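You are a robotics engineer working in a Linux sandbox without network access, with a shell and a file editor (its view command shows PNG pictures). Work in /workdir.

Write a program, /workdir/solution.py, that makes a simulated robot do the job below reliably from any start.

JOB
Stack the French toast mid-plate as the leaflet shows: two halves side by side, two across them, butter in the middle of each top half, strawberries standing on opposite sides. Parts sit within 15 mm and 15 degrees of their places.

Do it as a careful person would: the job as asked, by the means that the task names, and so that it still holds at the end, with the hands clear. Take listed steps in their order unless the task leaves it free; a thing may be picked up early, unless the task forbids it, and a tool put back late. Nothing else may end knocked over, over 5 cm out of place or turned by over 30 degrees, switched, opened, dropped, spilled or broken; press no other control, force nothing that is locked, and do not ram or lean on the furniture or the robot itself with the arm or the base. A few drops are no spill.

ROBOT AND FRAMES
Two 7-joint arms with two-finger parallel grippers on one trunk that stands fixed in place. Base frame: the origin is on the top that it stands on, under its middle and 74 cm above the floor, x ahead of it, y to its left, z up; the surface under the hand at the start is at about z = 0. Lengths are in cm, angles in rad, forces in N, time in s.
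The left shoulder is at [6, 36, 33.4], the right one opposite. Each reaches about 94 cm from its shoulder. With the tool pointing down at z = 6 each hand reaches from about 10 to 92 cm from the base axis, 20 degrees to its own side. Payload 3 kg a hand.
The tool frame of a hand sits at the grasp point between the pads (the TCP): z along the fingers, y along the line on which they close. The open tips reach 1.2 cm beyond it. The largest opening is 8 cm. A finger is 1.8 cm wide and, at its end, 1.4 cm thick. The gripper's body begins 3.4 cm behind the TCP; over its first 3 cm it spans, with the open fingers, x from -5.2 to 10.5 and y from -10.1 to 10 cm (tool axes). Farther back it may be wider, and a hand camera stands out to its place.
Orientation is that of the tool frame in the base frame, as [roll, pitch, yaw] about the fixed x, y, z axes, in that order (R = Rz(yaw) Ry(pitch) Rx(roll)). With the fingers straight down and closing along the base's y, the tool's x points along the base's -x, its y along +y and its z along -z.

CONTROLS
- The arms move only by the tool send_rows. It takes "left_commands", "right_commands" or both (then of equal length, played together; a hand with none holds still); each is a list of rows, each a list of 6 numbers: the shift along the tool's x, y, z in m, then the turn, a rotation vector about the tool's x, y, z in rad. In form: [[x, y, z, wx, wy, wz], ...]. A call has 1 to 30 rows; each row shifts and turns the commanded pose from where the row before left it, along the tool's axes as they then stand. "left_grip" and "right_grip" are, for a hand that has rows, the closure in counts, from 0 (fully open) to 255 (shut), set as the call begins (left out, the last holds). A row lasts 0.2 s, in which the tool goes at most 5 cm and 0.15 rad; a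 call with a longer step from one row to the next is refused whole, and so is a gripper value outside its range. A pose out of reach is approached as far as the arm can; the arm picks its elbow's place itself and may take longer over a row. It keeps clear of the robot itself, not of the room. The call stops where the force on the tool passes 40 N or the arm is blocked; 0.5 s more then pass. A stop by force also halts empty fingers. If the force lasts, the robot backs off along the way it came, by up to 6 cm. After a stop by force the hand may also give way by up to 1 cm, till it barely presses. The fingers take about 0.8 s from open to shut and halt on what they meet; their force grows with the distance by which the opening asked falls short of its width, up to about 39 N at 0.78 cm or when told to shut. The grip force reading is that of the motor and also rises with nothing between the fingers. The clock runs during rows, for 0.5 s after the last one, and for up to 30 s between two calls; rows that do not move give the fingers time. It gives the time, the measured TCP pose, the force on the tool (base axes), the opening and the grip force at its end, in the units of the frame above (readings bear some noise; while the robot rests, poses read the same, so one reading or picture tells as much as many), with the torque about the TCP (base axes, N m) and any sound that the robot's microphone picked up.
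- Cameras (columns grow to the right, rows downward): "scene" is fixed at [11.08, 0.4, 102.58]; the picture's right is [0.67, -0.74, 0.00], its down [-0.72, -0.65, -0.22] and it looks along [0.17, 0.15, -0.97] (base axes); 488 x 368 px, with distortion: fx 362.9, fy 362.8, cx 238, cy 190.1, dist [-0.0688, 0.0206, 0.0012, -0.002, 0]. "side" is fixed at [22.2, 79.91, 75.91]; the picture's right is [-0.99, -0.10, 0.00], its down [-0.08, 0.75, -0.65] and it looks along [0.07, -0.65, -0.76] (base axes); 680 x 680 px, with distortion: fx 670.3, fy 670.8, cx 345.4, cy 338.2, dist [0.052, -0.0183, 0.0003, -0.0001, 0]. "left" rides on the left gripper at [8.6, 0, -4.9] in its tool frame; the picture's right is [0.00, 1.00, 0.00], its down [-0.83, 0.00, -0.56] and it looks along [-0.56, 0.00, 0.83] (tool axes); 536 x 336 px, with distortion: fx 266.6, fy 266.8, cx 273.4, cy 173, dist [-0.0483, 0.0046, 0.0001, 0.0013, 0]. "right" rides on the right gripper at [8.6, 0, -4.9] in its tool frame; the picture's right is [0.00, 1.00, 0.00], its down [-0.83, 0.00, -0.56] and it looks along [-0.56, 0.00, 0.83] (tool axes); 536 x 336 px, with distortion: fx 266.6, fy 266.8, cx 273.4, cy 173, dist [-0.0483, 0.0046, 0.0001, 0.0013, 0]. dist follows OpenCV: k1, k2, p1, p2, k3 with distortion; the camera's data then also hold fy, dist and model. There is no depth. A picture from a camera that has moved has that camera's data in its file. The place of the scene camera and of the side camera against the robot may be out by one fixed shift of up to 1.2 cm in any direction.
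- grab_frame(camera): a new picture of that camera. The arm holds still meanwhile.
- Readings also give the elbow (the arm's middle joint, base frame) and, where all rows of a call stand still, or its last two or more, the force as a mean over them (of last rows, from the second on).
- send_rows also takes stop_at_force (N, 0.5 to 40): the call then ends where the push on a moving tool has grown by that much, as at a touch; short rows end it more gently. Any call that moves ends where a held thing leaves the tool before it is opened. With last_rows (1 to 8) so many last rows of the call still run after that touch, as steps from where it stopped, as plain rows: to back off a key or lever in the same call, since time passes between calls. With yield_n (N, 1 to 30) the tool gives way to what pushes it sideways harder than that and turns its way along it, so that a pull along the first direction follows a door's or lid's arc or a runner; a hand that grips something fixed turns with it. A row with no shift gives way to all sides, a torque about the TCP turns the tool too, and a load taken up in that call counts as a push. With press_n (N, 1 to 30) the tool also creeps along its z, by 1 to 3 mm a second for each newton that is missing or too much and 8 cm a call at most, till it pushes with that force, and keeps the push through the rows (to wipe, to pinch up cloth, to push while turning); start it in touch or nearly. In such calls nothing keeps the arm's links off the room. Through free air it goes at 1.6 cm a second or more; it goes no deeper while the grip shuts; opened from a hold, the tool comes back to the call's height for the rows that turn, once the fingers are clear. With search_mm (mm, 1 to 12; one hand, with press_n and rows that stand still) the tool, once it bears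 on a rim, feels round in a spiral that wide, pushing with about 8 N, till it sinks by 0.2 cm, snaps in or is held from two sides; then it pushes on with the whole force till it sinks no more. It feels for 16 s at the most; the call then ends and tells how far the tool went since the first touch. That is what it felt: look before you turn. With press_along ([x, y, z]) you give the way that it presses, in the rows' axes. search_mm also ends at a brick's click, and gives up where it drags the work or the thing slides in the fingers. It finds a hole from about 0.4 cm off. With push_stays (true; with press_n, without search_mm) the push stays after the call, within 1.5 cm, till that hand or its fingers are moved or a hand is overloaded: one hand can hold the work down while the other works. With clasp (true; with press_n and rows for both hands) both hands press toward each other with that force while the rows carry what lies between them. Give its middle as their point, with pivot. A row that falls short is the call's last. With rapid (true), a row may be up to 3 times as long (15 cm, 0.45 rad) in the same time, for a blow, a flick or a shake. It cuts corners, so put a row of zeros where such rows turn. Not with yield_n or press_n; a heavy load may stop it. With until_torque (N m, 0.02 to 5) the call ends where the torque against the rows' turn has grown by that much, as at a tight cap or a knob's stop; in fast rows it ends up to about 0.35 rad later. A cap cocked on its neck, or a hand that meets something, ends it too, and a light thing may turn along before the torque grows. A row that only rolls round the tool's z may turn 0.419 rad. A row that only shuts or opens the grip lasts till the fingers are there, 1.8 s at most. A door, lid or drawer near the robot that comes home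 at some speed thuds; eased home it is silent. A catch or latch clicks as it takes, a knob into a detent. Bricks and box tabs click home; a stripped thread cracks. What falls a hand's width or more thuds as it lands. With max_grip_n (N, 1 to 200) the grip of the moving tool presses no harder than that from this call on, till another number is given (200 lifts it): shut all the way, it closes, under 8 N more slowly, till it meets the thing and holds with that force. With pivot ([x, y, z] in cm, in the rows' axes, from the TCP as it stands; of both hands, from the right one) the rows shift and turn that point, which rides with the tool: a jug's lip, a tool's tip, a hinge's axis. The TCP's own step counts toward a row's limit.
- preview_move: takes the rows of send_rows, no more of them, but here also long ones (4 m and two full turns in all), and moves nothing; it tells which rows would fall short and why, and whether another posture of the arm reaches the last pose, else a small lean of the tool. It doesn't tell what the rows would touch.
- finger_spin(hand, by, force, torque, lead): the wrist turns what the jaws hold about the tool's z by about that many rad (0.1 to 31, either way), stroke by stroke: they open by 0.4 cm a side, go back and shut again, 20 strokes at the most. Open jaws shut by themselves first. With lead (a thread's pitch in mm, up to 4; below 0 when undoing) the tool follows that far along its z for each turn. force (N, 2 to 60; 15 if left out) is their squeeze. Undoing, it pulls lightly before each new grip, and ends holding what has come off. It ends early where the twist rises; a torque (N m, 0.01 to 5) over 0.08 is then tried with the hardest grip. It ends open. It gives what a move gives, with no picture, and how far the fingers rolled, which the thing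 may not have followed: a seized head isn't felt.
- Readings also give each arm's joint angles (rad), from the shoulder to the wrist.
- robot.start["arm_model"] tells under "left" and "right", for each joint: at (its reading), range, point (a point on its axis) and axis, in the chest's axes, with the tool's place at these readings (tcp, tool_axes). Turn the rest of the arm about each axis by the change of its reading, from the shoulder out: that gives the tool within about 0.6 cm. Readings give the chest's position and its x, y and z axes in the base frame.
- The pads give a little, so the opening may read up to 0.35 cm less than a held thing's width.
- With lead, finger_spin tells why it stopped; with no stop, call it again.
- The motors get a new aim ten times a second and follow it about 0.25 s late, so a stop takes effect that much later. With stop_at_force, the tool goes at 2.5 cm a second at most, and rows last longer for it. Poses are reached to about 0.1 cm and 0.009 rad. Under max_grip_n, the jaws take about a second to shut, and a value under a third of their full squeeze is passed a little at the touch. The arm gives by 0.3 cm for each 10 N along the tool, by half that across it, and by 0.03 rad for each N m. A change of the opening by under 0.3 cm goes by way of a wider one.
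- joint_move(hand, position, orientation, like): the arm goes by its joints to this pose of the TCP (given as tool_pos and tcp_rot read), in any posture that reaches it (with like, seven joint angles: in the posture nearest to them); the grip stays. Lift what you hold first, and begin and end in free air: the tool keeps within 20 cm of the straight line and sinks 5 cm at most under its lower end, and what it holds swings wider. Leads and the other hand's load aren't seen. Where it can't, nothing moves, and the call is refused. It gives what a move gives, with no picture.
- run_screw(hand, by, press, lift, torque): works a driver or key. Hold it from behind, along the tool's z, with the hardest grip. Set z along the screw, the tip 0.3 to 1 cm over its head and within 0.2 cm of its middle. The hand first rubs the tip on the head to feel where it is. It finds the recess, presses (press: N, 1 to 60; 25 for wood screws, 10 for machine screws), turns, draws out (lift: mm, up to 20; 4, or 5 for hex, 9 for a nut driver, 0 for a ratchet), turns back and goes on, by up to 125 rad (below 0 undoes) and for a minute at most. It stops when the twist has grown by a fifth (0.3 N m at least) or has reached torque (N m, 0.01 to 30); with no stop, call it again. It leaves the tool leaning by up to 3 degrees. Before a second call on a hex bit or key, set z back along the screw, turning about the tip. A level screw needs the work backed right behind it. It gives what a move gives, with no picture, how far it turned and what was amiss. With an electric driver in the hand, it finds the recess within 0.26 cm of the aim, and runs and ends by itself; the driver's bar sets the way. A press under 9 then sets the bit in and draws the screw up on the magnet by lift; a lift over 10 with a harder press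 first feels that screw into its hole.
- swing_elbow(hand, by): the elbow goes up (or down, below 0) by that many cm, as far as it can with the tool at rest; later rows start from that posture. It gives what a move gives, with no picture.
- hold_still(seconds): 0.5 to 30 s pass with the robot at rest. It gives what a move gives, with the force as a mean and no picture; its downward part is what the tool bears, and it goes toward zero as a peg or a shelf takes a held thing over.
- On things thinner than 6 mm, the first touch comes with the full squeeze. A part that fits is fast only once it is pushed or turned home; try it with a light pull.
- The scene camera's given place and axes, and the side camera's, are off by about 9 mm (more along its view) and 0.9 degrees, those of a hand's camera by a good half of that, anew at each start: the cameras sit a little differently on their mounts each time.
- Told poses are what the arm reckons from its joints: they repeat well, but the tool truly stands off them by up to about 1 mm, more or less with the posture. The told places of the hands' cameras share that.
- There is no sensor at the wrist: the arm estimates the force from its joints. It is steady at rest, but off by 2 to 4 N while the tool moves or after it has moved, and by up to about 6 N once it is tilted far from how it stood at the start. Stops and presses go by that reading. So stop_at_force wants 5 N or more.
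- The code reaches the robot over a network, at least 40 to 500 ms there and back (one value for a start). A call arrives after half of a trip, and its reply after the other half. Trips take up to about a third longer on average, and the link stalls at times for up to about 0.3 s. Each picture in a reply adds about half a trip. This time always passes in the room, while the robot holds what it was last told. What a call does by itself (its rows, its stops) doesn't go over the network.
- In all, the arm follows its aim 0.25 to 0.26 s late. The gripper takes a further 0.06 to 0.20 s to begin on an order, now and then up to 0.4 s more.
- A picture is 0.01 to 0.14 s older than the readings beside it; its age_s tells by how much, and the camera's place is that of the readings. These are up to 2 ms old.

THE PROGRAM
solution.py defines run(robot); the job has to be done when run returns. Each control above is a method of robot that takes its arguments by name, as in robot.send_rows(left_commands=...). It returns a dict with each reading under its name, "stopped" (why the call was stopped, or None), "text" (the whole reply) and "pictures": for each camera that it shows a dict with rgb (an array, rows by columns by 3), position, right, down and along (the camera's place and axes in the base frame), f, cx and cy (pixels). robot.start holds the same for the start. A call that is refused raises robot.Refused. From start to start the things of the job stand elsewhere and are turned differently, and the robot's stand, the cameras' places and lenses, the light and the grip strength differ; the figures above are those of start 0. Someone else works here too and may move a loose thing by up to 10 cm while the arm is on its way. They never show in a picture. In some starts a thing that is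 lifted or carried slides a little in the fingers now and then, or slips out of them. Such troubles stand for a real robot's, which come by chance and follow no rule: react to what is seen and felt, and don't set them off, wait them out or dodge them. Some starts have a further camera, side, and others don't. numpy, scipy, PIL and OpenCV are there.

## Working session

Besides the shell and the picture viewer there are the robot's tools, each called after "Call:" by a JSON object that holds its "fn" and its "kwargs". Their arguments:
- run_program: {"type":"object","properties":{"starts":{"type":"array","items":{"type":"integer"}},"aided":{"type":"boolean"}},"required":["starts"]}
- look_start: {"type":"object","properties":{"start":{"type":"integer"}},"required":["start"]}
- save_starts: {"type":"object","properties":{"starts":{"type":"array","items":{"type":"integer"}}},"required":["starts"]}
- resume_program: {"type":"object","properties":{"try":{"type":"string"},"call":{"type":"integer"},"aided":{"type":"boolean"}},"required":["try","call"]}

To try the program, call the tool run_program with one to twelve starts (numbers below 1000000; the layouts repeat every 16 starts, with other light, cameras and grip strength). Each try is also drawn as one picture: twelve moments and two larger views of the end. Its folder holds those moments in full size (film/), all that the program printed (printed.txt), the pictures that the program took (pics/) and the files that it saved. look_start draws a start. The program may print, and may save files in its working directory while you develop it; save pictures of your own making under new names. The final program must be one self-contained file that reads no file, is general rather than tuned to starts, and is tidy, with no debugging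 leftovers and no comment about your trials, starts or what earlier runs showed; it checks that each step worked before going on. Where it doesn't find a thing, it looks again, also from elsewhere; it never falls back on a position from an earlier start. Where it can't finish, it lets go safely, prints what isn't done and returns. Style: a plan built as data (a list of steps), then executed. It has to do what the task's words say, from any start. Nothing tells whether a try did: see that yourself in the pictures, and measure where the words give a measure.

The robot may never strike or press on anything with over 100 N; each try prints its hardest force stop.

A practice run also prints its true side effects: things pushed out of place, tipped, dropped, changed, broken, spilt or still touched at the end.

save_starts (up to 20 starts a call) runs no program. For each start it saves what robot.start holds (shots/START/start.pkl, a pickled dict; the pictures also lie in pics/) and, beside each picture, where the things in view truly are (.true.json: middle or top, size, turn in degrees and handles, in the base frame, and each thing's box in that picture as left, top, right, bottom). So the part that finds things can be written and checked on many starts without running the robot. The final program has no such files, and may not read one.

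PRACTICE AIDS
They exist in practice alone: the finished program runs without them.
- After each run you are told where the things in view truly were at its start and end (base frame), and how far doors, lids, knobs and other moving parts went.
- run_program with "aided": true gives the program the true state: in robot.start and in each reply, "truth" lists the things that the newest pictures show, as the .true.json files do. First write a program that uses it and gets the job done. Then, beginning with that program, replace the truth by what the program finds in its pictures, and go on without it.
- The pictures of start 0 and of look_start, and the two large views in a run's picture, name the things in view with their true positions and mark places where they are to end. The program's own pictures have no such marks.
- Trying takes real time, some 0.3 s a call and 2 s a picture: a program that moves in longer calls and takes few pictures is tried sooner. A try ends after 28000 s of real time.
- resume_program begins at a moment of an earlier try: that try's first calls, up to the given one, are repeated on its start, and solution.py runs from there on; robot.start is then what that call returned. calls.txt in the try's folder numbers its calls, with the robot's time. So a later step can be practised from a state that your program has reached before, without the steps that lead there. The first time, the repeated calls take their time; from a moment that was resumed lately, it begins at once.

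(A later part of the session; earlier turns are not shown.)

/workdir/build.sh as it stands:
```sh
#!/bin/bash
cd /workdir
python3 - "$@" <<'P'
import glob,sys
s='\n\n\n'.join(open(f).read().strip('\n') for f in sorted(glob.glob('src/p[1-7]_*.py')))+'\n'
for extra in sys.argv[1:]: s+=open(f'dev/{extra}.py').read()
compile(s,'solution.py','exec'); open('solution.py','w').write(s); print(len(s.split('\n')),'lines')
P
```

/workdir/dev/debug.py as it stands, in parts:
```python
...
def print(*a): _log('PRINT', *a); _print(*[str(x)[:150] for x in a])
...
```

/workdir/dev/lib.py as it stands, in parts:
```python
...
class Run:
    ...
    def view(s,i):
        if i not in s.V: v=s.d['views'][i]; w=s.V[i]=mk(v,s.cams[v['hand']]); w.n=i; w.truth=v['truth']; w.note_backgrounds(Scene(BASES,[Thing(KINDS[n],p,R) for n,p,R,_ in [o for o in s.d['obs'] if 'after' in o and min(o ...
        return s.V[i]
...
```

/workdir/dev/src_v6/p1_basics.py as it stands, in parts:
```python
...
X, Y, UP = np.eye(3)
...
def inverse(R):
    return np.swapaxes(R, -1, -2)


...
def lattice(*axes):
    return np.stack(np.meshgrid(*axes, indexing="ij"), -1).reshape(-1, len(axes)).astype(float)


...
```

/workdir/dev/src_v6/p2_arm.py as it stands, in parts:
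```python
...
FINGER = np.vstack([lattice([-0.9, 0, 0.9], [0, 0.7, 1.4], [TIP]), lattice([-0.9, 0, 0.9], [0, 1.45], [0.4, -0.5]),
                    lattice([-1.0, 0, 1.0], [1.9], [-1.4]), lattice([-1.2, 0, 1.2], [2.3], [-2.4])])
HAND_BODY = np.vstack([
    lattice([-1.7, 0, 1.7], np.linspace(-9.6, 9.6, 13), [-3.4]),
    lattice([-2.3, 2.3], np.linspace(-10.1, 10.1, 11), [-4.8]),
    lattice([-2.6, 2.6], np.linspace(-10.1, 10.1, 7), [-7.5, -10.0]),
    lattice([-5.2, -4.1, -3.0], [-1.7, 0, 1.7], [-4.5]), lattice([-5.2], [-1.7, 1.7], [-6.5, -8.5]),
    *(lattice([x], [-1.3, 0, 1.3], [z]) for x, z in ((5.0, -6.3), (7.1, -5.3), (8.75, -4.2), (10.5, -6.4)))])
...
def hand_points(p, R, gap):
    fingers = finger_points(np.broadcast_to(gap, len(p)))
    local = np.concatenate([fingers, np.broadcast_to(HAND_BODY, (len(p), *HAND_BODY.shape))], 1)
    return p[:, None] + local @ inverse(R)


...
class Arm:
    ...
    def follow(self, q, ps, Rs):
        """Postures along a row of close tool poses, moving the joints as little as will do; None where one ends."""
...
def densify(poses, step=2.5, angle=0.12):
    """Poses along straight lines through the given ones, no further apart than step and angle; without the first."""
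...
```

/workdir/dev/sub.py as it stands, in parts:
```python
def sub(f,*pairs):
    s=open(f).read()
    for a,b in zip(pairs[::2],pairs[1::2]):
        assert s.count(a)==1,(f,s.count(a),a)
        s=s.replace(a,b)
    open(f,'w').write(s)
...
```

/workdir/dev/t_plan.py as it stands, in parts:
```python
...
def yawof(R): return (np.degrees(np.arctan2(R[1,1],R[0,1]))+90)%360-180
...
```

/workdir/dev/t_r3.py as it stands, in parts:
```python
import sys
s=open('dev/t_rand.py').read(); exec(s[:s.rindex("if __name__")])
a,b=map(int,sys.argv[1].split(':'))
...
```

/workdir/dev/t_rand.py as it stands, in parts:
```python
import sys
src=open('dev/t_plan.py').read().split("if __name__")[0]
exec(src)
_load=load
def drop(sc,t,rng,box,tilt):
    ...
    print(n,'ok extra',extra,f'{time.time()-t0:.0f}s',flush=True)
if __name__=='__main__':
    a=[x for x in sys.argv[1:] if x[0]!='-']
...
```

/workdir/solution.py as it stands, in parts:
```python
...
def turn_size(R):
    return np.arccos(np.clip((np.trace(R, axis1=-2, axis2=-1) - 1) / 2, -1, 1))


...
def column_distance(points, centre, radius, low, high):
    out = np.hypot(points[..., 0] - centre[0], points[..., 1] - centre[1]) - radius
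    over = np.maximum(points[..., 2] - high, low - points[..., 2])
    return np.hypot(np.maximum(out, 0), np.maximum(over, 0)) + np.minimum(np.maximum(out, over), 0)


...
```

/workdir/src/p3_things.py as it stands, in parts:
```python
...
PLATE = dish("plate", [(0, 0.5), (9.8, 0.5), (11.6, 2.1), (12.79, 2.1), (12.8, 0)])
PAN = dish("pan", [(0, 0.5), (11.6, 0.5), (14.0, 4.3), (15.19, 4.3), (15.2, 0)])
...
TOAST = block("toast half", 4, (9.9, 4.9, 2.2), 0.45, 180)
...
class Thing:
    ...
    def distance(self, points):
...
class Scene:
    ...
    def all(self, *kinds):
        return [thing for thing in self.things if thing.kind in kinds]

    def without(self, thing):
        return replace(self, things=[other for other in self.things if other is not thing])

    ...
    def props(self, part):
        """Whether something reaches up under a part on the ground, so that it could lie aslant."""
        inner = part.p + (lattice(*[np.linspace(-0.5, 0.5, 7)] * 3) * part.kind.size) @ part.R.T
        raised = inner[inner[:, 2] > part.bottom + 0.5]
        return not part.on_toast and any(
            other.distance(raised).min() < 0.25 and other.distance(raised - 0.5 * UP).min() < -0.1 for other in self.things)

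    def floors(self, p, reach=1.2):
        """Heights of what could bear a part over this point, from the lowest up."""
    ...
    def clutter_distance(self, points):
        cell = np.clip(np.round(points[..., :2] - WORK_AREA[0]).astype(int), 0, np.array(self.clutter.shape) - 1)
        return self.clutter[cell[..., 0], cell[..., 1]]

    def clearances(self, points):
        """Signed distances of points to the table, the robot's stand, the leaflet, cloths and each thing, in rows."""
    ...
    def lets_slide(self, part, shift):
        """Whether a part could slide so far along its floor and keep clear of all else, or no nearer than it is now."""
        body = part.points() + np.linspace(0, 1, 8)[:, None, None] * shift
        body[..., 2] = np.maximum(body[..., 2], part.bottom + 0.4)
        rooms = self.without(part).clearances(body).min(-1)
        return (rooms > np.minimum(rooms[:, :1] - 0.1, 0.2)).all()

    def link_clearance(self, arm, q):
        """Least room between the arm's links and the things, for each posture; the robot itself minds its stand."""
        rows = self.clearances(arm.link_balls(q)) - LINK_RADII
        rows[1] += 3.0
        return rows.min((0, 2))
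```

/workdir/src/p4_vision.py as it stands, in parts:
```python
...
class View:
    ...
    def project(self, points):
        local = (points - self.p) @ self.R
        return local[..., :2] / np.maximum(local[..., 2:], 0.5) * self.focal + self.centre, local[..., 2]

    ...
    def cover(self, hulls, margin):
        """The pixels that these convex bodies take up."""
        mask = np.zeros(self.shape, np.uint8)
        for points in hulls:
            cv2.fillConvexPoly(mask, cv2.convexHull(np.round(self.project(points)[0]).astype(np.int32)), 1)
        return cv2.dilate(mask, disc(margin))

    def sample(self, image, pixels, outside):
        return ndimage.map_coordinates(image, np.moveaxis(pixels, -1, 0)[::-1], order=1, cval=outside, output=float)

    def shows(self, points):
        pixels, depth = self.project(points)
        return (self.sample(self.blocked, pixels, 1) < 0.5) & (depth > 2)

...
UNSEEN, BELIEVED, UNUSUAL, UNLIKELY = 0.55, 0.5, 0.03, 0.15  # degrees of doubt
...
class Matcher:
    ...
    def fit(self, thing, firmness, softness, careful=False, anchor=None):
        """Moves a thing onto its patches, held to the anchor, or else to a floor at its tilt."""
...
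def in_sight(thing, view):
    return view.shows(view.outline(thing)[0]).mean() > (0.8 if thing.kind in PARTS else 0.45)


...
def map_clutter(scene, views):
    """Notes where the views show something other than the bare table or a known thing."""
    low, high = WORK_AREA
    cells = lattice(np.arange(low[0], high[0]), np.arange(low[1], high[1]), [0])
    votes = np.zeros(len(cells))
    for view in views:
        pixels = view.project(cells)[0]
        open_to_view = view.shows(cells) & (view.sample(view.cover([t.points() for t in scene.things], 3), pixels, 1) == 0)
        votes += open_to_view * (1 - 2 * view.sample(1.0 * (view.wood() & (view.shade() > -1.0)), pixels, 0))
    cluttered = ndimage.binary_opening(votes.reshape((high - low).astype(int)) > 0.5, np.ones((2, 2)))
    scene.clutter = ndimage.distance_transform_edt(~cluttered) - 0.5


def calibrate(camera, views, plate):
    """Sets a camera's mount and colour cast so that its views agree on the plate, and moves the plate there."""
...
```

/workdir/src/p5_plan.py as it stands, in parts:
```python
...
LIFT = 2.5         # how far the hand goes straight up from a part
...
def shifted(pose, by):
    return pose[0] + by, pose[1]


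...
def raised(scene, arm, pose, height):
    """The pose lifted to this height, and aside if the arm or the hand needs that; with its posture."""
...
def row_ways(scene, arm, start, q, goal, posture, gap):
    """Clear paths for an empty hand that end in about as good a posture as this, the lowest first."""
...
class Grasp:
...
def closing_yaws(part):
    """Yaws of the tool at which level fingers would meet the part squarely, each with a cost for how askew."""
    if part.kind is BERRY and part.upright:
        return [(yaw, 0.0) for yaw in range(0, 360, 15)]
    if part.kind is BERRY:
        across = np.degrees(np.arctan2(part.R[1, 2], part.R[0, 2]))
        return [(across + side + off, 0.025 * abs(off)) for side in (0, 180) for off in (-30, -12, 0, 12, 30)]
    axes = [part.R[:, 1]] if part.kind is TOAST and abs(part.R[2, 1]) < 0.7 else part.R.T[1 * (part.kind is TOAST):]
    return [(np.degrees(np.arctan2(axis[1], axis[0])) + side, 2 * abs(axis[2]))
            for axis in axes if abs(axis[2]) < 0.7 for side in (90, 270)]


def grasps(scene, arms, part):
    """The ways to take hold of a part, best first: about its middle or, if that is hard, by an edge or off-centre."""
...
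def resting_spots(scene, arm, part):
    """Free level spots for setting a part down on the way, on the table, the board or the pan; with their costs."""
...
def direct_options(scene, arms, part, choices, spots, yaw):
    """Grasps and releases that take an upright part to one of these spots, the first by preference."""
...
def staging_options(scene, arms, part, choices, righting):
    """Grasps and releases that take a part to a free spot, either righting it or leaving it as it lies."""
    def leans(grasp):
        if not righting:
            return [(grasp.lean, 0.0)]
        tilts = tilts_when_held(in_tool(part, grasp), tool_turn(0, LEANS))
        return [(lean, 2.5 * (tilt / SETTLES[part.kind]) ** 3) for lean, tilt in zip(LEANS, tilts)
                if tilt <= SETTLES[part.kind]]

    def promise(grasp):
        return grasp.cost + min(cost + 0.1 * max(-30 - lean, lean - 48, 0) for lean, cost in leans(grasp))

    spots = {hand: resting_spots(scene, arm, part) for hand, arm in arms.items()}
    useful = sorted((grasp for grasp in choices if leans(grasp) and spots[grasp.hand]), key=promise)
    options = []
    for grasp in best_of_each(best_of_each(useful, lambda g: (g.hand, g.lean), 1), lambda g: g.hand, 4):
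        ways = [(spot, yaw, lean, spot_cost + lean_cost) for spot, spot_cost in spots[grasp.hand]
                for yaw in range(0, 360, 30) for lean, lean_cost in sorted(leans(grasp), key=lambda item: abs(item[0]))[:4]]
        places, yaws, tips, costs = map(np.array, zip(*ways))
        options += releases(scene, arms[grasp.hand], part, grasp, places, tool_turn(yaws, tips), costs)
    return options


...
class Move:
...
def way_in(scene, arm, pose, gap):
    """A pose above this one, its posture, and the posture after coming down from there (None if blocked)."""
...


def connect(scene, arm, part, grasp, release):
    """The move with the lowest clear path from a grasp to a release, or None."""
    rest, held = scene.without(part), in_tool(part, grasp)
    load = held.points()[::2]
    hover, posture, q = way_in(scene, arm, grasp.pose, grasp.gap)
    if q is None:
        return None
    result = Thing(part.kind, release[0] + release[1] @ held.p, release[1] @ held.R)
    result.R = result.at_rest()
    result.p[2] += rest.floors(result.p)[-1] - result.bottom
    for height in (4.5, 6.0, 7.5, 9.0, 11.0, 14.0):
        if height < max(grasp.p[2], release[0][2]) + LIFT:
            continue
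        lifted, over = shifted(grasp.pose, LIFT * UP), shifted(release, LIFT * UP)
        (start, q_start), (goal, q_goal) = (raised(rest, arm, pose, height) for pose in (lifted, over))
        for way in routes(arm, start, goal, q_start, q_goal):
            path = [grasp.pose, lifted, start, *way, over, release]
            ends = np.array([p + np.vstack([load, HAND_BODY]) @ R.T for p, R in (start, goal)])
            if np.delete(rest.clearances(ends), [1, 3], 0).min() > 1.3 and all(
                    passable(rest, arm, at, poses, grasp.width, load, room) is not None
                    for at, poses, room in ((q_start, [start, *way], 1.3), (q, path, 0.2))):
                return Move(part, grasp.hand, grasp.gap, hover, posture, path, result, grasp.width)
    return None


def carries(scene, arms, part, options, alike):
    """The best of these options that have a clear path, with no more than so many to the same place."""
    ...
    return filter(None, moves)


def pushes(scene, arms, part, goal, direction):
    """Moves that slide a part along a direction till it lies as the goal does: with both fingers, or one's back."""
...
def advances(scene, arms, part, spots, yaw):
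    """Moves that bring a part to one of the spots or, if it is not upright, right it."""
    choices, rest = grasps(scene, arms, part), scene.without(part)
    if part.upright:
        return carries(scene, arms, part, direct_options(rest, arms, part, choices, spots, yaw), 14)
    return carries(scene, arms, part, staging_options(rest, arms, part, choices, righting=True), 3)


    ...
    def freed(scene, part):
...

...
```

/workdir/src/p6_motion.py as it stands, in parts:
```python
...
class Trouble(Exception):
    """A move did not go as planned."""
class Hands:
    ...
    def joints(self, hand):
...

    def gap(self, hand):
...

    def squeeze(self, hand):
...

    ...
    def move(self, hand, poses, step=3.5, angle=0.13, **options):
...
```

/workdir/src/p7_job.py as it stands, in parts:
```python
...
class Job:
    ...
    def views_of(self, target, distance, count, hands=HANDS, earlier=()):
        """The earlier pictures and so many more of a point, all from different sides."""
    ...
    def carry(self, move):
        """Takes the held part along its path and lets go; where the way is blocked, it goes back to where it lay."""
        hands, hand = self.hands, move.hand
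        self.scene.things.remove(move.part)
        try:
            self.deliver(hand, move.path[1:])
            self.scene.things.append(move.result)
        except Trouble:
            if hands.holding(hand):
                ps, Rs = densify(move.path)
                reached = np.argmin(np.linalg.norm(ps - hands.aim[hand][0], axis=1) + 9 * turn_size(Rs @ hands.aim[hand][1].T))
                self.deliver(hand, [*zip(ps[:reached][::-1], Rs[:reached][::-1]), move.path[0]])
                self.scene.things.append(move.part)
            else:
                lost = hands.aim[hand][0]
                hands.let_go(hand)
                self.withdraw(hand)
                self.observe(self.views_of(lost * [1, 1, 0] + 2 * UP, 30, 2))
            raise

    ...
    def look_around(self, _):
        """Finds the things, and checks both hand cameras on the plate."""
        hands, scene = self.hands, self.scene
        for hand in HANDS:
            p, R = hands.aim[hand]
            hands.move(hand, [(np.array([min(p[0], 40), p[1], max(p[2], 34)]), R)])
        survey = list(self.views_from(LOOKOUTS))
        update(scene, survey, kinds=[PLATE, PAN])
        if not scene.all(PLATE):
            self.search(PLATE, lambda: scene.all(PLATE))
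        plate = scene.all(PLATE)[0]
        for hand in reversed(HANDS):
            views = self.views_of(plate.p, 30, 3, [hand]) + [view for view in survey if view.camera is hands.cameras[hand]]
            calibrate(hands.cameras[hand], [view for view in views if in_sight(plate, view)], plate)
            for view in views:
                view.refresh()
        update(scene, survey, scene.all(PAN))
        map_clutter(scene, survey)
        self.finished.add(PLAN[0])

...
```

```bash
cd /workdir; cat > dev/t_r4.py <<'E'
import sys
s=open('dev/t_rand.py').read(); exec(s[:s.rindex("if __name__")])
def case(n):
    rng=np.random.default_rng(n); sc,arms=_load(n%16); pan=sc.all(PAN)[0]; t=sc.all(TOAST)[0]
    drop(sc,t,rng,((13,26),pan.p[1]+np.array([-22,18])),0); return sc,arms,t
if __name__=='__main__':
  for n in map(int,sys.argv[1:]):
    sc,arms,t=case(n); rest=sc.without(t); pl=sc.all(PLATE)[0]; spots=pl.p[None]*[1,1,0]+[-3.65,0,.5]
    g=grasps(sc,arms,t); print(n,t.p.round(1),round(t.yaw),'grasps',len(g),Counter(x.hand for x in g),'spots',{h:len(resting_spots(rest,a,t)) for h,a in arms.items()})
    d=direct_options(rest,arms,t,g,spots,90); so=staging_options(rest,arms,t,g,False)
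    print('   direct',len(d),'adv',any(advances(sc,arms,t,spots,90)),'staging opts',len(so),'way_in ok',sum(way_in(sc,arms[x.hand],x.pose,x.gap)[2] is not None for x in g[:10]))
    for L in (3,7.5,11,15):
        o=[]
        for dd in (t.R[:,0],-t.R[:,0],t.R[:,1],-t.R[:,1]):
            if not sc.lets_slide(t,L*dd): o.append('-'); continue
            m=next(pushes(sc,arms,t,Thing(TOAST,t.p+L*dd,t.R),dd),None)
            if m is None: o.append('n'); continue
            after=replace(sc,things=[m.result if x is t else x for x in sc.things])
            o.append('F' if any(advances(after,arms,m.result,spots,90)) else 'p')
        print('   L',L,''.join(o),end='')
    print(flush=True)
E
export OMP_NUM_THREADS=1 OPENBLAS_NUM_THREADS=1
(timeout 500 python3 dev/t_r4.py 3 4 16 21 24 31 38 40 43 45 48 55 56 59 65 68 71 74 79 > /tmp/r1.txt 2>&1 &) ; timeout 500 python3 dev/t_r4.py 84 88 110 111 115 116 128 130 132 133 145 147 151 152 153 155 > /tmp/r2.txt 2>&1; sleep 20; cat /tmp/r1.txt /tmp/r2.txt | paste - - - | sed 's/Counter//; s/  */ /g; s/\t/ /g'
```

```text
3 [19.2 28.3 1.1] -96 grasps 0 () spots {'left': 12, 'right': 11}  direct 0 adv False staging opts 0 way_in ok 0  L 3 ---- L 7.5 ---- L 11 ---- L 15 ----
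4 [20.1 47.8 1.1] 172 grasps 18 ({'left': 18}) spots {'left': 14, 'right': 14}  direct 8 adv False staging opts 40 way_in ok 0  L 3 n--n L 7.5 n--n L 11 n--n L 15 n--n
16 [15. 49.4 1.1] -15 grasps 0 () spots {'left': 10, 'right': 11}  direct 0 adv False staging opts 0 way_in ok 0  L 3 -nn- L 7.5 -nn- L 11 -nn- L 15 -nn-
21 [15.6 28.7 1.1] -129 grasps 0 () spots {'left': 11, 'right': 11}  direct 0 adv False staging opts 0 way_in ok 0  L 3 --n- L 7.5 ---- L 11 ---- L 15 ----
24 [17.9 28.6 1.1] -129 grasps 0 () spots {'left': 14, 'right': 14}  direct 0 adv False staging opts 0 way_in ok 0  L 3 n-n- L 7.5 n--- L 11 n--- L 15 n---
31 [22.2 30.2 1.1] 153 grasps 0 () spots {'left': 14, 'right': 14}  direct 0 adv False staging opts 0 way_in ok 0  L 3 --n- L 7.5 ---- L 11 ---- L 15 ----
38 [21.2 44.1 1.1] 14 grasps 4 ({'left': 4}) spots {'left': 14, 'right': 14}  direct 8 adv False staging opts 58 way_in ok 0  L 3 n-n- L 7.5 n-n- L 11 n-n- L 15 n-n-
40 [13.8 49.2 1.1] -28 grasps 0 () spots {'left': 14, 'right': 14}  direct 0 adv False staging opts 0 way_in ok 0  L 3 -nn- L 7.5 -nn- L 11 -nn- L 15 -nn-
43 [18.9 50.2 1.1] -39 grasps 0 () spots {'left': 14, 'right': 14}  direct 0 adv False staging opts 0 way_in ok 0  L 3 -nnn L 7.5 -nn- L 11 -nn- L 15 -nn-
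45 [14.6 19.8 1.1] 16 grasps 0 () spots {'left': 14, 'right': 14}  direct 0 adv False staging opts 0 way_in ok 0  L 3 -nn- L 7.5 -n-- L 11 -n-- L 15 -n--
48 [15.7 26. 1.1] 31 grasps 0 () spots {'left': 10, 'right': 11}  direct 0 adv False staging opts 0 way_in ok 0  L 3 np-- L 7.5 -n-- L 11 -n-- L 15 -n--
55 [22.2 49.8 1.1] 24 grasps 5 ({'left': 5}) spots {'left': 14, 'right': 14}  direct 10 adv False staging opts 110 way_in ok 0  L 3 npn- L 7.5 n-n- L 11 n-n- L 15 n-n-
56 [16.4 22.8 1.1] -146 grasps 0 () spots {'left': 14, 'right': 14}  direct 0 adv False staging opts 0 way_in ok 0  L 3 pp-n L 7.5 pp-- L 11 F--- L 15 p---
59 [20.6 45. 1.1] 42 grasps 0 () spots {'left': 14, 'right': 14}  direct 0 adv False staging opts 0 way_in ok 0  L 3 n-n- L 7.5 n-n- L 11 n-n- L 15 n-n-
65 [16. 50. 1.1] -146 grasps 12 ({'left': 12}) spots {'left': 14, 'right': 14}  direct 10 adv True staging opts 100 way_in ok 2  L 3 -npn L 7.5 -n-n L 11 -n-n L 15 -n-n
68 [19.3 45.7 1.1] -118 grasps 3 ({'left': 3}) spots {'left': 14, 'right': 14}  direct 4 adv False staging opts 59 way_in ok 0  L 3 -n-- L 7.5 -n-- L 11 -n-- L 15 -n--
71 [19.8 20. 1.1] -147 grasps 428 ({'right': 246, 'left': 182}) spots {'left': 14, 'right': 14}  direct 70 adv False staging opts 214 way_in ok 10  L 3 n-pp L 7.5 n--p L 11 n--- L 15 n---
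74 [13.1 51.8 1.1] -11 grasps 0 () spots {'left': 14, 'right': 14}  direct 0 adv False staging opts 0 way_in ok 0  L 3 pnnp L 7.5 -nn- L 11 -nn- L 15 -nn-
79 [13.5 25.3 1.1] 45 grasps 0 () spots {'left': 14, 'right': 14}  direct 0 adv False staging opts 0 way_in ok 0  L 3 pn-n L 7.5 pn-- L 11 -n-- L 15 -n--
84 [18.4 24. 1.1] 128 grasps 0 () spots {'left': 14, 'right': 14}  direct 0 adv False staging opts 0 way_in ok 0  L 3 --n- L 7.5 --n- L 11 --n- L 15 --n-
88 [15.7 49.7 1.1] -112 grasps 4 ({'left': 4}) spots {'left': 14, 'right': 14}  direct 6 adv False staging opts 91 way_in ok 0  L 3 -n-n L 7.5 -n-n L 11 -n-n L 15 -n-n
110 [13.9 49.9 1.1] 35 grasps 6 ({'left': 6}) spots {'left': 14, 'right': 14}  direct 6 adv False staging opts 65 way_in ok 0  L 3 n-n- L 7.5 --n- L 11 --n- L 15 --n-
111 [15.7 25.1 1.1] 64 grasps 0 () spots {'left': 14, 'right': 14}  direct 0 adv False staging opts 0 way_in ok 0  L 3 pn-n L 7.5 -n-- L 11 -n-- L 15 -n--
115 [18.6 28. 1.1] 65 grasps 0 () spots {'left': 12, 'right': 11}  direct 0 adv False staging opts 0 way_in ok 0  L 3 -n-n L 7.5 -n-- L 11 -n-- L 15 -n--
116 [15.2 46.8 1.1] -15 grasps 0 () spots {'left': 14, 'right': 14}  direct 0 adv False staging opts 0 way_in ok 0  L 3 p-n- L 7.5 --n- L 11 --n- L 15 --n-
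128 [18.3 25. 1.1] -149 grasps 0 () spots {'left': 10, 'right': 11}  direct 0 adv False staging opts 0 way_in ok 0  L 3 pp-n L 7.5 p--- L 11 p--- L 15 p---
130 [17.9 28.6 1.1] 51 grasps 0 () spots {'left': 14, 'right': 14}  direct 0 adv False staging opts 0 way_in ok 0  L 3 -n-n L 7.5 -n-- L 11 -n-- L 15 -n--
132 [20. 49.3 1.1] -11 grasps 30 ({'left': 30}) spots {'left': 14, 'right': 14}  direct 14 adv True staging opts 112 way_in ok 0  L 3 -nn- L 7.5 -nn- L 11 -nn- L 15 -nn-
133 [14.4 48. 1.1] -35 grasps 0 () spots {'left': 11, 'right': 11}  direct 0 adv False staging opts 0 way_in ok 0  L 3 -n-- L 7.5 -n-- L 11 -n-- L 15 -n--
145 [20.8 23. 1.1] -47 grasps 0 () spots {'left': 14, 'right': 14}  direct 0 adv False staging opts 0 way_in ok 0  L 3 np-n L 7.5 ---n L 11 ---n L 15 ---n
147 [14.3 49.8 1.1] 144 grasps 0 () spots {'left': 12, 'right': 11}  direct 0 adv False staging opts 0 way_in ok 0  L 3 n-nn L 7.5 n--n L 11 n--n L 15 n--n
151 [13.1 48.1 1.1] 156 grasps 0 () spots {'left': 14, 'right': 14}  direct 0 adv False staging opts 0 way_in ok 0  L 3 np-n L 7.5 n--n L 11 n--n L 15 n--n
152 [21.5 57.5 1.1] -125 grasps 0 () spots {'left': 14, 'right': 14}  direct 0 adv False staging opts 0 way_in ok 0  L 3 pn-n L 7.5 pn-n L 11 pn-n L 15 -n-n
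153 [14. 20.6 1.1] -151 grasps 0 () spots {'left': 14, 'right': 14}  direct 0 adv False staging opts 0 way_in ok 0  L 3 n-np L 7.5 n-n- L 11 n-n- L 15 n---
155 [17. 45.2 1.1] 130 grasps 0 () spots {'left': 14, 'right': 14}  direct 0 adv False staging opts 0 way_in ok 0  L 3 n--- L 7.5 n--- L 11 n--- L 15 n---
```

```bash
cd /workdir; cat > dev/t_r5.py <<'E'
import sys
s=open('dev/t_r4.py').read(); exec(s[:s.rindex("if __name__")])
np.set_printoptions(precision=2,suppress=True,linewidth=200)
def why(scene, arm, q, poses, gap, load=np.zeros((0, 3)), room=1.0):
    ps, Rs = densify(poses, step=1.5)
    ps, Rs = np.vstack([poses[0][0], ps]), np.concatenate([poses[0][1][None], Rs])
    points = np.concatenate([hand_points(ps, Rs, gap), ps[:, None] + load @ inverse(Rs)], 1)
    cl=scene.clearances(points); rooms = cl.min(-1); need=np.minimum(np.minimum(rooms[:, :1], rooms[:, -1:]) - 0.15, room)
    if (rooms < need).any():
        r,k=np.unravel_index((rooms-need).argmin(),rooms.shape); j=cl[r,k].argmin()
        return f"room {(['table','stand','leaf','cloth']+[t.kind.name for t in scene.things])[r]} {rooms[r,k]:.2f}<{need[r,0]:.2f} ends {rooms[r,0]:.2f} {rooms[r,-1]:.2f} at {k}/{len(ps)} pt {'finger' if j<2*len(FINGER) else 'body' if j<2*len(FINGER)+len(HAND_BODY) else 'load'}"
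    qs = arm.follow(q, *densify(poses))
    if qs is None: return f'follow q0 {q}'
    links = scene.link_clearance(arm, qs)
    return 'ok' if links.min() >= min(links[0] - 0.3, 0.3) else f'links {links.min():.2f} {links[0]:.2f}'
_p=passable; LOG=[]
def passable(*a,**k):
    r=_p(*a,**k)
    if r is None: LOG.append((len(a[3]),why(*a,**k)))
    return r
for n in map(int,sys.argv[1:]):
    sc,arms,t=case(n); pl=sc.all(PLATE)[0]; spots=pl.p[None]*[1,1,0]+[-3.65,0,.5]; LOG.clear()
    g=grasps(sc,arms,t)[0]; h=raised(sc,arms[g.hand],g.pose,g.p[2]+7.5)
    print(n,t.p,round(t.yaw),any(advances(sc,arms,t,spots,90)),g.hand,round(yawof(g.R)),g.lean,g.p,'hover',h[0][0])
    for l,c in Counter(LOG).most_common(3): print('    ',c,l)
E
python3 dev/t_r5.py 71 4 38 55 68 88 110 106 146 154 46 64
```

```text
71 [19.8  20.01  1.1 ] -147 False right -147 -16.0 [19.94 20.1   2.08] hover [23.94 20.1   9.58]
     3 (6, 'room pan -0.21<0.20 ends 0.44 10.01 at 3/30 pt load')
     3 (6, 'room pan 0.05<0.20 ends 0.44 10.01 at 3/33 pt load')
     3 (6, 'room pan 0.13<0.20 ends 0.44 10.01 at 3/36 pt load')
4 [20.07 47.81  1.1 ] 172 False left -8 8.0 [20.15 47.8   2.09] hover [28.61 54.83  9.59]
     4 (3, 'follow q0 [-0.65 -0.12 -0.05  2.98 -0.3   0.39 -0.56]')
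     4 (3, 'follow q0 [ 0.19 -0.19 -1.    2.96 -0.65  0.46 -3.47]')
38 [21.25 44.06  1.1 ] 14 False left -166 -8.0 [21.33 44.08  2.09] hover [17.79 42.22  9.59]
     4 (3, 'follow q0 [-0.37 -0.11 -0.08  2.9  -0.14  0.87 -3.22]')
     2 (3, 'room stand -0.60<0.11 ends 0.26 2.48 at 1/8 pt body')
     2 (3, 'room stand -0.32<-0.28 ends -0.13 2.48 at 1/8 pt body')
55 [22.16 49.83  1.1 ] 24 False left 24 16.0 [22.31 49.9   2.48] hover [27.63 54.44  9.98]
     2 (3, 'follow q0 [-0.38 -0.09 -0.36  2.96 -0.12  0.27 -3.34]')
     2 (3, 'follow q0 [-0.76 -0.1   0.08  2.91 -0.11  0.61 -0.16]')
     2 (3, 'follow q0 [-0.73 -0.09  0.02  2.96  0.01  0.26 -0.29]')
68 [19.3  45.65  1.1 ] -118 False left -118 -8.0 [20.07 47.15  2.09] hover [25.57 51.49  9.59]
     2 (3, 'follow q0 [ 0.37 -0.77 -1.5   3.   -1.19  0.84 -2.  ]')
     2 (3, 'follow q0 [-0.82 -0.06  0.06  2.85  0.22  0.87 -3.  ]')
88 [15.68 49.71  1.1 ] -112 False left -112 -8.0 [15.71 49.79  2.49] hover [22.04 58.79  9.99]
     4 (3, 'follow q0 [-1.36 -0.19  0.46  3.01  0.28  0.45 -3.12]')
     1 (3, 'follow q0 [-1.01 -0.11 -0.    2.9   0.1   0.77  0.09]')
     1 (3, 'follow q0 [-0.95 -0.04 -0.08  2.82  0.1   0.88 -3.06]')
110 [13.89 49.88  1.1 ] 35 False left -145 -8.0 [15.27 50.85  2.09] hover [18.98 56.79  9.59]
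     4 (3, 'follow q0 [ 1.1   1.16 -1.53  2.99  1.4   1.2   1.93]')
     2 (3, 'follow q0 [-0.7  -0.04 -0.26  2.81 -0.21  0.78 -0.16]')
106 [19.04 60.4   1.1 ] 50 True left -130 0.0 [19.04 60.4   2.1 ] hover [22.33 66.58  9.6 ]
     1 (2, 'room pan -0.38<1.30 ends 4.20 11.61 at 17/34 pt load')
     1 (11, 'room pan -0.40<1.30 ends 4.20 11.61 at 28/41 pt load')
     1 (2, 'room stand -0.11<1.30 ends 9.76 11.55 at 15/34 pt body')
146 [17.41 58.06  1.1 ] 57 True left -123 0.0 [17.41 58.06  2.1 ] hover [22.48 67.82  9.6 ]
     4 (3, 'follow q0 [-1.15 -0.05  0.06  2.89 -0.02  0.45 -0.07]')
     1 (3, 'follow q0 [-1.75  0.01  0.65  2.85 -0.02  0.28 -3.22]')
     1 (2, 'room pan -0.38<1.30 ends 4.61 9.85 at 8/34 pt load')
154 [15.59 58.12  1.1 ] 28 True left 28 0.0 [15.59 58.12  2.1 ] hover [19.97 68.21  9.6 ]
     2 (3, 'follow q0 [-0.14 -0.19 -1.21  2.96 -0.64  0.3  -3.37]')
     2 (3, 'follow q0 [-0.96 -0.01 -0.21  2.88 -0.01  0.27 -0.66]')
     1 (2, 'room pan -0.68<1.30 ends 4.11 11.56 at 19/34 pt load')
46 [21.08 59.13  1.1 ] 31 True left 31 0.0 [21.08 59.13  2.1 ] hover [24.91 65.    9.6 ]
     1 (2, 'room pan -0.38<1.30 ends 2.50 8.51 at 3/31 pt load')
     1 (10, 'room pan -0.38<1.30 ends 2.50 8.51 at 22/37 pt load')
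     1 (2, 'room pan 1.12<1.30 ends 3.07 9.57 at 3/32 pt load')
64 [17.14 56.1   1.1 ] 30 True left 30 0.0 [17.14 56.1   2.1 ] hover [22.48 65.72  9.6 ]
     2 (3, 'follow q0 [-1.09 -0.03  0.02  2.91  0.    0.26 -0.53]')
     2 (3, 'follow q0 [-0.02 -0.06 -1.1   2.91 -0.21  0.27 -3.53]')
     2 (3, 'follow q0 [-1.1  -0.06  0.08  2.86 -0.23  0.59 -0.29]')
```

```bash
cd /workdir; cp -r src dev/src_v7; python3 - <<'E'
exec(open('dev/sub.py').read())
sub('src/p5_plan.py','''    for height in (4.5, 6.0, 7.5, 9.0, 11.0, 14.0):
        if height < max(grasp.p[2], release[0][2]) + LIFT:
            continue
        lifted, over = shifted(grasp.pose, LIFT * UP), shifted(release, LIFT * UP)
''','''    for lift, height in lattice([LIFT, 2 * LIFT], [4.5, 6.0, 7.5, 9.0, 11.0, 14.0]):
        if height < max(grasp.p[2], release[0][2]) + lift:
            continue
        lifted, over = shifted(grasp.pose, lift * UP), shifted(release, lift * UP)
''','for axis in axes if abs(axis[2]) < 0.7 for side','for axis in axes if abs(axis[2]) < 0.72 for side')
sub('src/p7_job.py','''            calibrate(hands.cameras[hand], [view for view in views if in_sight(plate, view)], plate)
''','''            showing = [view for view in views if in_sight(plate, view)]
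            if not showing:
                raise Trouble(f"the {hand} camera does not get the plate in sight")
            calibrate(hands.cameras[hand], showing, plate)
''')
E
diff -r src dev/src_v7; python3 dev/t_r5.py 71 | head -1
export OMP_NUM_THREADS=1 OPENBLAS_NUM_THREADS=1
(timeout 540 python3 dev/t_rand.py 1030:1100 > /tmp/r1.txt 2>&1 &) ; timeout 540 python3 dev/t_rand.py 2030:2100 > /tmp/r2.txt 2>&1; sleep 2; cat /tmp/r1.txt /tmp/r2.txt | grep -c ok; cat /tmp/r1.txt /tmp/r2.txt | grep -v ' ok '; cat /tmp/r1.txt /tmp/r2.txt | grep ' ok ' | awk '{print $4}' | sort | uniq -c
```

```text
diff -r src/p5_plan.py dev/src_v7/p5_plan.py
137c137
<             for axis in axes if abs(axis[2]) < 0.72 for side in (90, 270)]
---
>             for axis in axes if abs(axis[2]) < 0.7 for side in (90, 270)]
306,307c306,307
<     for lift, height in lattice([LIFT, 2 * LIFT], [4.5, 6.0, 7.5, 9.0, 11.0, 14.0]):
<         if height < max(grasp.p[2], release[0][2]) + lift:
---
>     for height in (4.5, 6.0, 7.5, 9.0, 11.0, 14.0):
>         if height < max(grasp.p[2], release[0][2]) + LIFT:
309c309
<         lifted, over = shifted(grasp.pose, lift * UP), shifted(release, lift * UP)
---
>         lifted, over = shifted(grasp.pose, LIFT * UP), shifted(release, LIFT * UP)
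diff -r src/p7_job.py dev/src_v7/p7_job.py
295,298c295
<             showing = [view for view in views if in_sight(plate, view)]
<             if not showing:
<                 raise Trouble(f"the {hand} camera does not get the plate in sight")
<             calibrate(hands.cameras[hand], showing, plate)
---
>             calibrate(hands.cameras[hand], [view for view in views if in_sight(plate, view)], plate)
71 [19.8  20.01  1.1 ] -147 True right -147 -16.0 [19.94 20.1   2.08] hover [23.94 20.1   9.58]
48
2033 FAIL step 3 toast half [21.9 48.1  1.1] tilt 0 yaw 49 board [ 26. -23.   1.] plate [30.  4.  1.] k 0
     13 0
     21 1
      8 2
      3 3
      2 4
      1 5
```

```bash
cd /workdir; ./build.sh; python3 - <<'E'
import ast,re,collections,builtins
s=open('solution.py').read(); t=ast.parse(s)
print('max line',max(map(len,s.split('\n'))), 'over 120:',sum(len(l)>120 for l in s.split('\n')))
words=collections.Counter(re.findall(r'[A-Za-z_]\w*',s))
defs=set()
for n in ast.walk(t):
    if isinstance(n,(ast.FunctionDef,ast.ClassDef)): defs.add(n.name)
    if isinstance(n,ast.Name) and isinstance(n.ctx,ast.Store): defs.add(n.id)
    if isinstance(n,ast.Attribute) and isinstance(n.ctx,ast.Store): defs.add(n.attr)
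    if isinstance(n,ast.alias): defs.add(n.asname or n.name)
    if isinstance(n,ast.arg): defs.add(n.arg)
print('used once:',[d for d in defs if words[d]<2])
for f in ast.walk(t):
    if isinstance(f,ast.FunctionDef):
        st={n.id for n in ast.walk(f) if isinstance(n,ast.Name) and isinstance(n.ctx,ast.Store)}|{a.arg for a in f.args.args}
        ld={n.id for n in ast.walk(f) if isinstance(n,ast.Name) and isinstance(n.ctx,ast.Load)}
        u=st-ld-{'_','self'}
        if u: print('unused in',f.name,u)
names={n.id for n in ast.walk(t) if isinstance(n,ast.Name)}
print('undefined:',names-defs-set(dir(builtins)))
E
grep -n -i -E 'truth|pickle|open\(|trial|practice|layout|debug|todo|earlier run|start [0-9]' solution.py; awk 'length>120{print NR": "length}' solution.py | tr '\n' ' '
```

```text
1743 lines
max line 127 over 120: 20
used once: ['run', 'squeeze', 'FINGER_HALF_WIDTH']
undefined: {'trouble'}
286: 121 337: 121 365: 124 388: 124 436: 121 522: 121 611: 124 665: 124 674: 121 684: 123 776: 123 958: 123 1015: 122 1076: 124 1174: 124 1183: 126 1193: 121 1385: 125 1593: 127 1626: 123 
```

```bash
cd /workdir; awk 'length>120{print FILENAME":"FNR": "$0}' src/p*.py; grep -n 'FINGER_HALF_WIDTH\|def squeeze\|\.squeeze\|CAMERA_ALONG\|\bTIP\b' src/*.py | cut -c1-100
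```

```text
src/p3_things.py:35: BERRY_PROFILE = [(1.1, -1.8), (1.42, -1.5), (1.58, -1.1), (1.59, -0.6), (1.48, 0), (1.05, 1.05), (0.7, 1.5), (0.35, 1.8)]
src/p3_things.py:86:         ends = [np.linalg.norm(points - self.p - z * self.R[:, 2], axis=-1) - r for z, r in ((-0.65, 1.65), (0.6, 1.25))]
src/p3_things.py:114:             other.distance(raised).min() < 0.25 and other.distance(raised - 0.5 * UP).min() < -0.1 for other in self.things)
src/p3_things.py:137:                       column_distance(points, base, 9.1, -1, 13.5), column_distance(points, base - [2.5, 0], 10.0, -1, 2.5)]
src/p4_vision.py:30:         rgb = cv2.remap(np.asarray(picture["rgb"], np.float32), *lens, cv2.INTER_LINEAR, borderMode=cv2.BORDER_REPLICATE)
src/p4_vision.py:116:         """Glaring toast has the colour of butter, but not in such broad, even patches that are lighter than the rest."""
src/p4_vision.py:205:         """Misses of the outline's visible points in units of their play, their slopes by the pose, and the rest's count."""
src/p4_vision.py:259:             fits.append(replace(propped, doubt=1.15 * propped.doubt + (UNUSUAL if self.scene.props(propped) else UNLIKELY)))
src/p4_vision.py:268:         rough = sorted((self.fit(guess, firmness, (12, 8, 5, 3, 2)) for guess in guesses), key=lambda thing: thing.doubt)
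src/p4_vision.py:278:         return [Thing(kind, p + shift * R[:, 0], R) for R in turns for shift in ({-slack, 0, slack} if slack > 0 else [0])]
src/p4_vision.py:370:         open_to_view = view.shows(cells) & (view.sample(view.cover([t.points() for t in scene.things], 3), pixels, 1) == 0)
src/p5_plan.py:153:     """Grasps of these yaws, all leans and these offsets: upward, toward the hand, along the closing line, and the play."""
src/p5_plan.py:210:             if np.ptp(floors) < 0.05 and floors[0] < 1.5 and (floors[0] or scene.clutter_distance(spots[i]) > radius + 1):
src/p5_plan.py:271:                 for yaw in range(0, 360, 30) for lean, lean_cost in sorted(leans(grasp), key=lambda item: abs(item[0]))[:4]]
src/p5_plan.py:369:     return carries(scene, arms, part, staging_options(scene.without(part), arms, part, grasps(scene, arms, part), False), 1)
src/p5_plan.py:378:     near = (other for other in loose if other is not part and np.linalg.norm(other.p - [part.p, spots[0]], axis=1).min() < 16)
src/p5_plan.py:388:     """Hands, tool poses and postures that show a point from about this far, unlike the earlier views; the best first."""
src/p7_job.py:53:         for way in islice(row_ways(self.scene, arm, hands.aim[hand], hands.joints(hand), goal, posture, hands.gap(hand)), 3):
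src/p7_job.py:261:                 reached = np.argmin(np.linalg.norm(ps - hands.aim[hand][0], axis=1) + 9 * turn_size(Rs @ hands.aim[hand][1].T))
src/p7_job.py:294:             views = self.views_of(plate.p, 30, 3, [hand]) + [view for view in survey if view.camera is hands.cameras[hand]]
src/p2_arm.py:4:CAMERA_ALONG = unit(np.array([-0.56, 0.0, 0.83]))
src/p2_arm.py:5:TIP = 1.2
src/p2_arm.py:6:FINGER_HALF_WIDTH = 0.9
src/p2_arm.py:8:FINGER = np.vstack([lattice([-0.9, 0, 0.9], [0, 0.7, 1.4], [TIP]), lattice([-0.9, 0,
src/p5_plan.py:391:    sight = (distance * far)[:, None] * apply(R, unit(CAMERA_ALONG + aside[:, Non
src/p6_motion.py:31:    def squeeze(self, hand):
```

```bash
cd /workdir; python3 - <<'E'
exec(open('dev/sub.py').read())
sub('src/p2_arm.py','FINGER_HALF_WIDTH = 0.9\n','')
sub('src/p6_motion.py','''    def squeeze(self, hand):
        return self.reading[f"{hand}_grip_force"]

''','')
sub('src/p3_things.py',
'''BERRY_PROFILE = [(1.1, -1.8), (1.42, -1.5), (1.58, -1.1), (1.59, -0.6), (1.48, 0), (1.05, 1.05), (0.7, 1.5), (0.35, 1.8)]
''','''BERRY_PROFILE = [(1.1, -1.8), (1.42, -1.5), (1.58, -1.1), (1.59, -0.6),
                 (1.48, 0), (1.05, 1.05), (0.7, 1.5), (0.35, 1.8)]
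BERRY_BALLS = [(1.65, -0.65), (1.25, 0.6)]  # radius and height of two balls that cover it
''',
'''        ends = [np.linalg.norm(points - self.p - z * self.R[:, 2], axis=-1) - r for z, r in ((-0.65, 1.65), (0.6, 1.25))]
        return np.minimum(*ends)
''','''        return np.minimum(*(np.linalg.norm(points - self.p - z * self.R[:, 2], axis=-1) - r for r, z in BERRY_BALLS))
''',
'''        return not part.on_toast and any(
            other.distance(raised).min() < 0.25 and other.distance(raised - 0.5 * UP).min() < -0.1 for other in self.things)
''','''        touching = [other for other in self.things if other.distance(raised).min() < 0.25]
        return not part.on_toast and any(other.distance(raised - 0.5 * UP).min() < -0.1 for other in touching)
''',
'''                      column_distance(points, base, 9.1, -1, 13.5), column_distance(points, base - [2.5, 0], 10.0, -1, 2.5)]
''','''                      column_distance(points, base, 9.1, -1, 13.5),
                      column_distance(points, base - [2.5, 0], 10.0, -1, 2.5)]
''')
sub('src/p4_vision.py',
'''        rgb = cv2.remap(np.asarray(picture["rgb"], np.float32), *lens, cv2.INTER_LINEAR, borderMode=cv2.BORDER_REPLICATE)
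''','''        rgb = cv2.remap(np.float32(picture["rgb"]), *lens, cv2.INTER_LINEAR, borderMode=cv2.BORDER_REPLICATE)
''',
'but not in such broad, even patches that are lighter than the rest.','but not in broad, even patches that are lighter than the rest.',
'''"""Misses of the outline's visible points in units of their play, their slopes by the pose, and the rest's count."""''',
'''"""Misses of the outline's visible points in units of their play, their slopes, and how many are hidden."""''',
'''            fits.append(replace(propped, doubt=1.15 * propped.doubt + (UNUSUAL if self.scene.props(propped) else UNLIKELY)))
''','''            oddness = UNUSUAL if self.scene.props(propped) else UNLIKELY
            fits.append(replace(propped, doubt=1.15 * propped.doubt + oddness))
''',
'''        rough = sorted((self.fit(guess, firmness, (12, 8, 5, 3, 2)) for guess in guesses), key=lambda thing: thing.doubt)
''','''        rough = [self.fit(guess, firmness, (12, 8, 5, 3, 2)) for guess in guesses]
        rough.sort(key=lambda thing: thing.doubt)
''',
'''        return [Thing(kind, p + shift * R[:, 0], R) for R in turns for shift in ({-slack, 0, slack} if slack > 0 else [0])]
''','''        shifts = [0, slack, -slack] if slack > 0 else [0]
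        return [Thing(kind, p + shift * R[:, 0], R) for R in turns for shift in shifts]
''',
'''        pixels = view.project(cells)[0]
        open_to_view = view.shows(cells) & (view.sample(view.cover([t.points() for t in scene.things], 3), pixels, 1) == 0)
''','''        pixels, known = view.project(cells)[0], view.cover([thing.points() for thing in scene.things], 3)
        open_to_view = view.shows(cells) & (view.sample(known, pixels, 1) == 0)
''')
sub('src/p5_plan.py',
'"""Grasps of these yaws, all leans and these offsets: upward, toward the hand, along the closing line, and the play."""',
'"""Grasps of these yaws, all leans and these offsets: up, toward the hand, along the closing line, and play."""',
'''            if np.ptp(floors) < 0.05 and floors[0] < 1.5 and (floors[0] or scene.clutter_distance(spots[i]) > radius + 1):
''','''            bare = floors[0] or scene.clutter_distance(spots[i]) > radius + 1
            if np.ptp(floors) < 0.05 and floors[0] < 1.5 and bare:
''',
'''        ways = [(spot, yaw, lean, spot_cost + lean_cost) for spot, spot_cost in spots[grasp.hand]
                for yaw in range(0, 360, 30) for lean, lean_cost in sorted(leans(grasp), key=lambda item: abs(item[0]))[:4]]
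''','''        steepest = sorted(leans(grasp), key=lambda item: abs(item[0]))[:4]
        ways = [(spot, yaw, lean, spot_cost + lean_cost) for spot, spot_cost in spots[grasp.hand]
                for yaw in range(0, 360, 30) for lean, lean_cost in steepest]
''',
'''    return carries(scene, arms, part, staging_options(scene.without(part), arms, part, grasps(scene, arms, part), False), 1)
''','''    choices, rest = grasps(scene, arms, part), scene.without(part)
    return carries(scene, arms, part, staging_options(rest, arms, part, choices, righting=False), 1)
''',
'''    near = (other for other in loose if other is not part and np.linalg.norm(other.p - [part.p, spots[0]], axis=1).min() < 16)
    blockers = (other for other in near if freed(scene.without(other), part))
''','''    near = (other for other in loose if np.linalg.norm(other.p - [part.p, spots[0]], axis=1).min() < 16)
    blockers = (other for other in near if other is not part and freed(scene.without(other), part))
''',
'"""Hands, tool poses and postures that show a point from about this far, unlike the earlier views; the best first."""',
'"""Hands, tool poses and postures that show a point from about this far, unlike earlier views; best first."""')
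sub('src/p7_job.py',
'''        for way in islice(row_ways(self.scene, arm, hands.aim[hand], hands.joints(hand), goal, posture, hands.gap(hand)), 3):
''','''        ways = row_ways(self.scene, arm, hands.aim[hand], hands.joints(hand), goal, posture, hands.gap(hand))
        for way in islice(ways, 3):
''',
'''                ps, Rs = densify(move.path)
                reached = np.argmin(np.linalg.norm(ps - hands.aim[hand][0], axis=1) + 9 * turn_size(Rs @ hands.aim[hand][1].T))
''','''                (ps, Rs), (p, R) = densify(move.path), hands.aim[hand]
                reached = np.argmin(np.linalg.norm(ps - p, axis=1) + 9 * turn_size(Rs @ R.T))
''',
'''            views = self.views_of(plate.p, 30, 3, [hand]) + [view for view in survey if view.camera is hands.cameras[hand]]
''','''            camera = hands.cameras[hand]
            views = self.views_of(plate.p, 30, 3, [hand]) + [view for view in survey if view.camera is camera]
''','calibrate(hands.cameras[hand], showing, plate)','calibrate(camera, showing, plate)')
E
./build.sh; awk 'length>120' solution.py; python3 -c "
import numpy as np; a=np.zeros((3,4,3),np.uint8); print(type(np.float32(a)), np.float32(a).dtype, np.float32(a).shape); print({-2.5,0,2.5})"; grep -n "def props" -A8 solution.py; timeout 300 python3 dev/t_plan.py 9 13 | cut -c1-150
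```

```text
1749 lines
<class 'numpy.ndarray'> float32 (3, 4, 3)
{0, 2.5, -2.5}
360:    def props(self, part):
361-        """Whether something reaches up under a part on the ground, so that it could lie aslant."""
362-        inner = part.p + (lattice(*[np.linspace(-0.5, 0.5, 7)] * 3) * part.kind.size) @ part.R.T
363-        raised = inner[inner[:, 2] > part.bottom + 0.5]
364-        touching = [other for other in self.things if other.distance(raised).min() < 0.25]
365-        return not part.on_toast and any(other.distance(raised - 0.5 * UP).min() < -0.1 for other in touching)
366-
367-    def floors(self, p, reach=1.2):
368-        """Heights of what could bear a part over this point, from the lowest up."""
9 5 strawb [ 21.93 -27.69   3.  ] 0 left yaw 180 lean 0 gap 4.9/3.2 z 2.8 -> [ 24.5 -20.5   3. ] yaw 180 lean 0 h 6.0 n 6 12.4s
9 5 butter [ 16.56 -32.83   1.3 ] 90 left yaw 179 lean -30 gap 8.0/2.6 z 2.3 -> [ 32. -22.   2.] yaw 60 lean 45 h 7.5 n 19 2.6s
13 3 toast  [19.48  7.41  1.1 ] 0 left yaw -143 lean 8 gap 0.0/0.0 z 1.8 -> [16.45 11.39  1.1 ] yaw -143 lean 8 h 1.8 n 2 4.4s
13 4 butter [ 15.6  -53.85   0.8 ] 0 right yaw -91 lean 32 gap 4.3/2.6 z 1.7 -> [ 31.2  -18.76   5.7 ] yaw 90 lean 32 h 11.0 n 14 0.7s
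13 5 butter [ 17.55 -49.29   1.26] 30 right yaw 7 lean 39 gap 4.3/2.6 z 2.5 -> [ 27.5 -62.5   0.8] yaw -30 lean 50 h 7.5 n 6 1.8s
13 7 strawb [ 22.67 -55.56   1.41] 108 right yaw 101 lean -30 gap 4.9/3.2 z 2.2 -> [ 30.5 -49.    3. ] yaw -120 lean 58 h 7.5 n 19 2.1s
```

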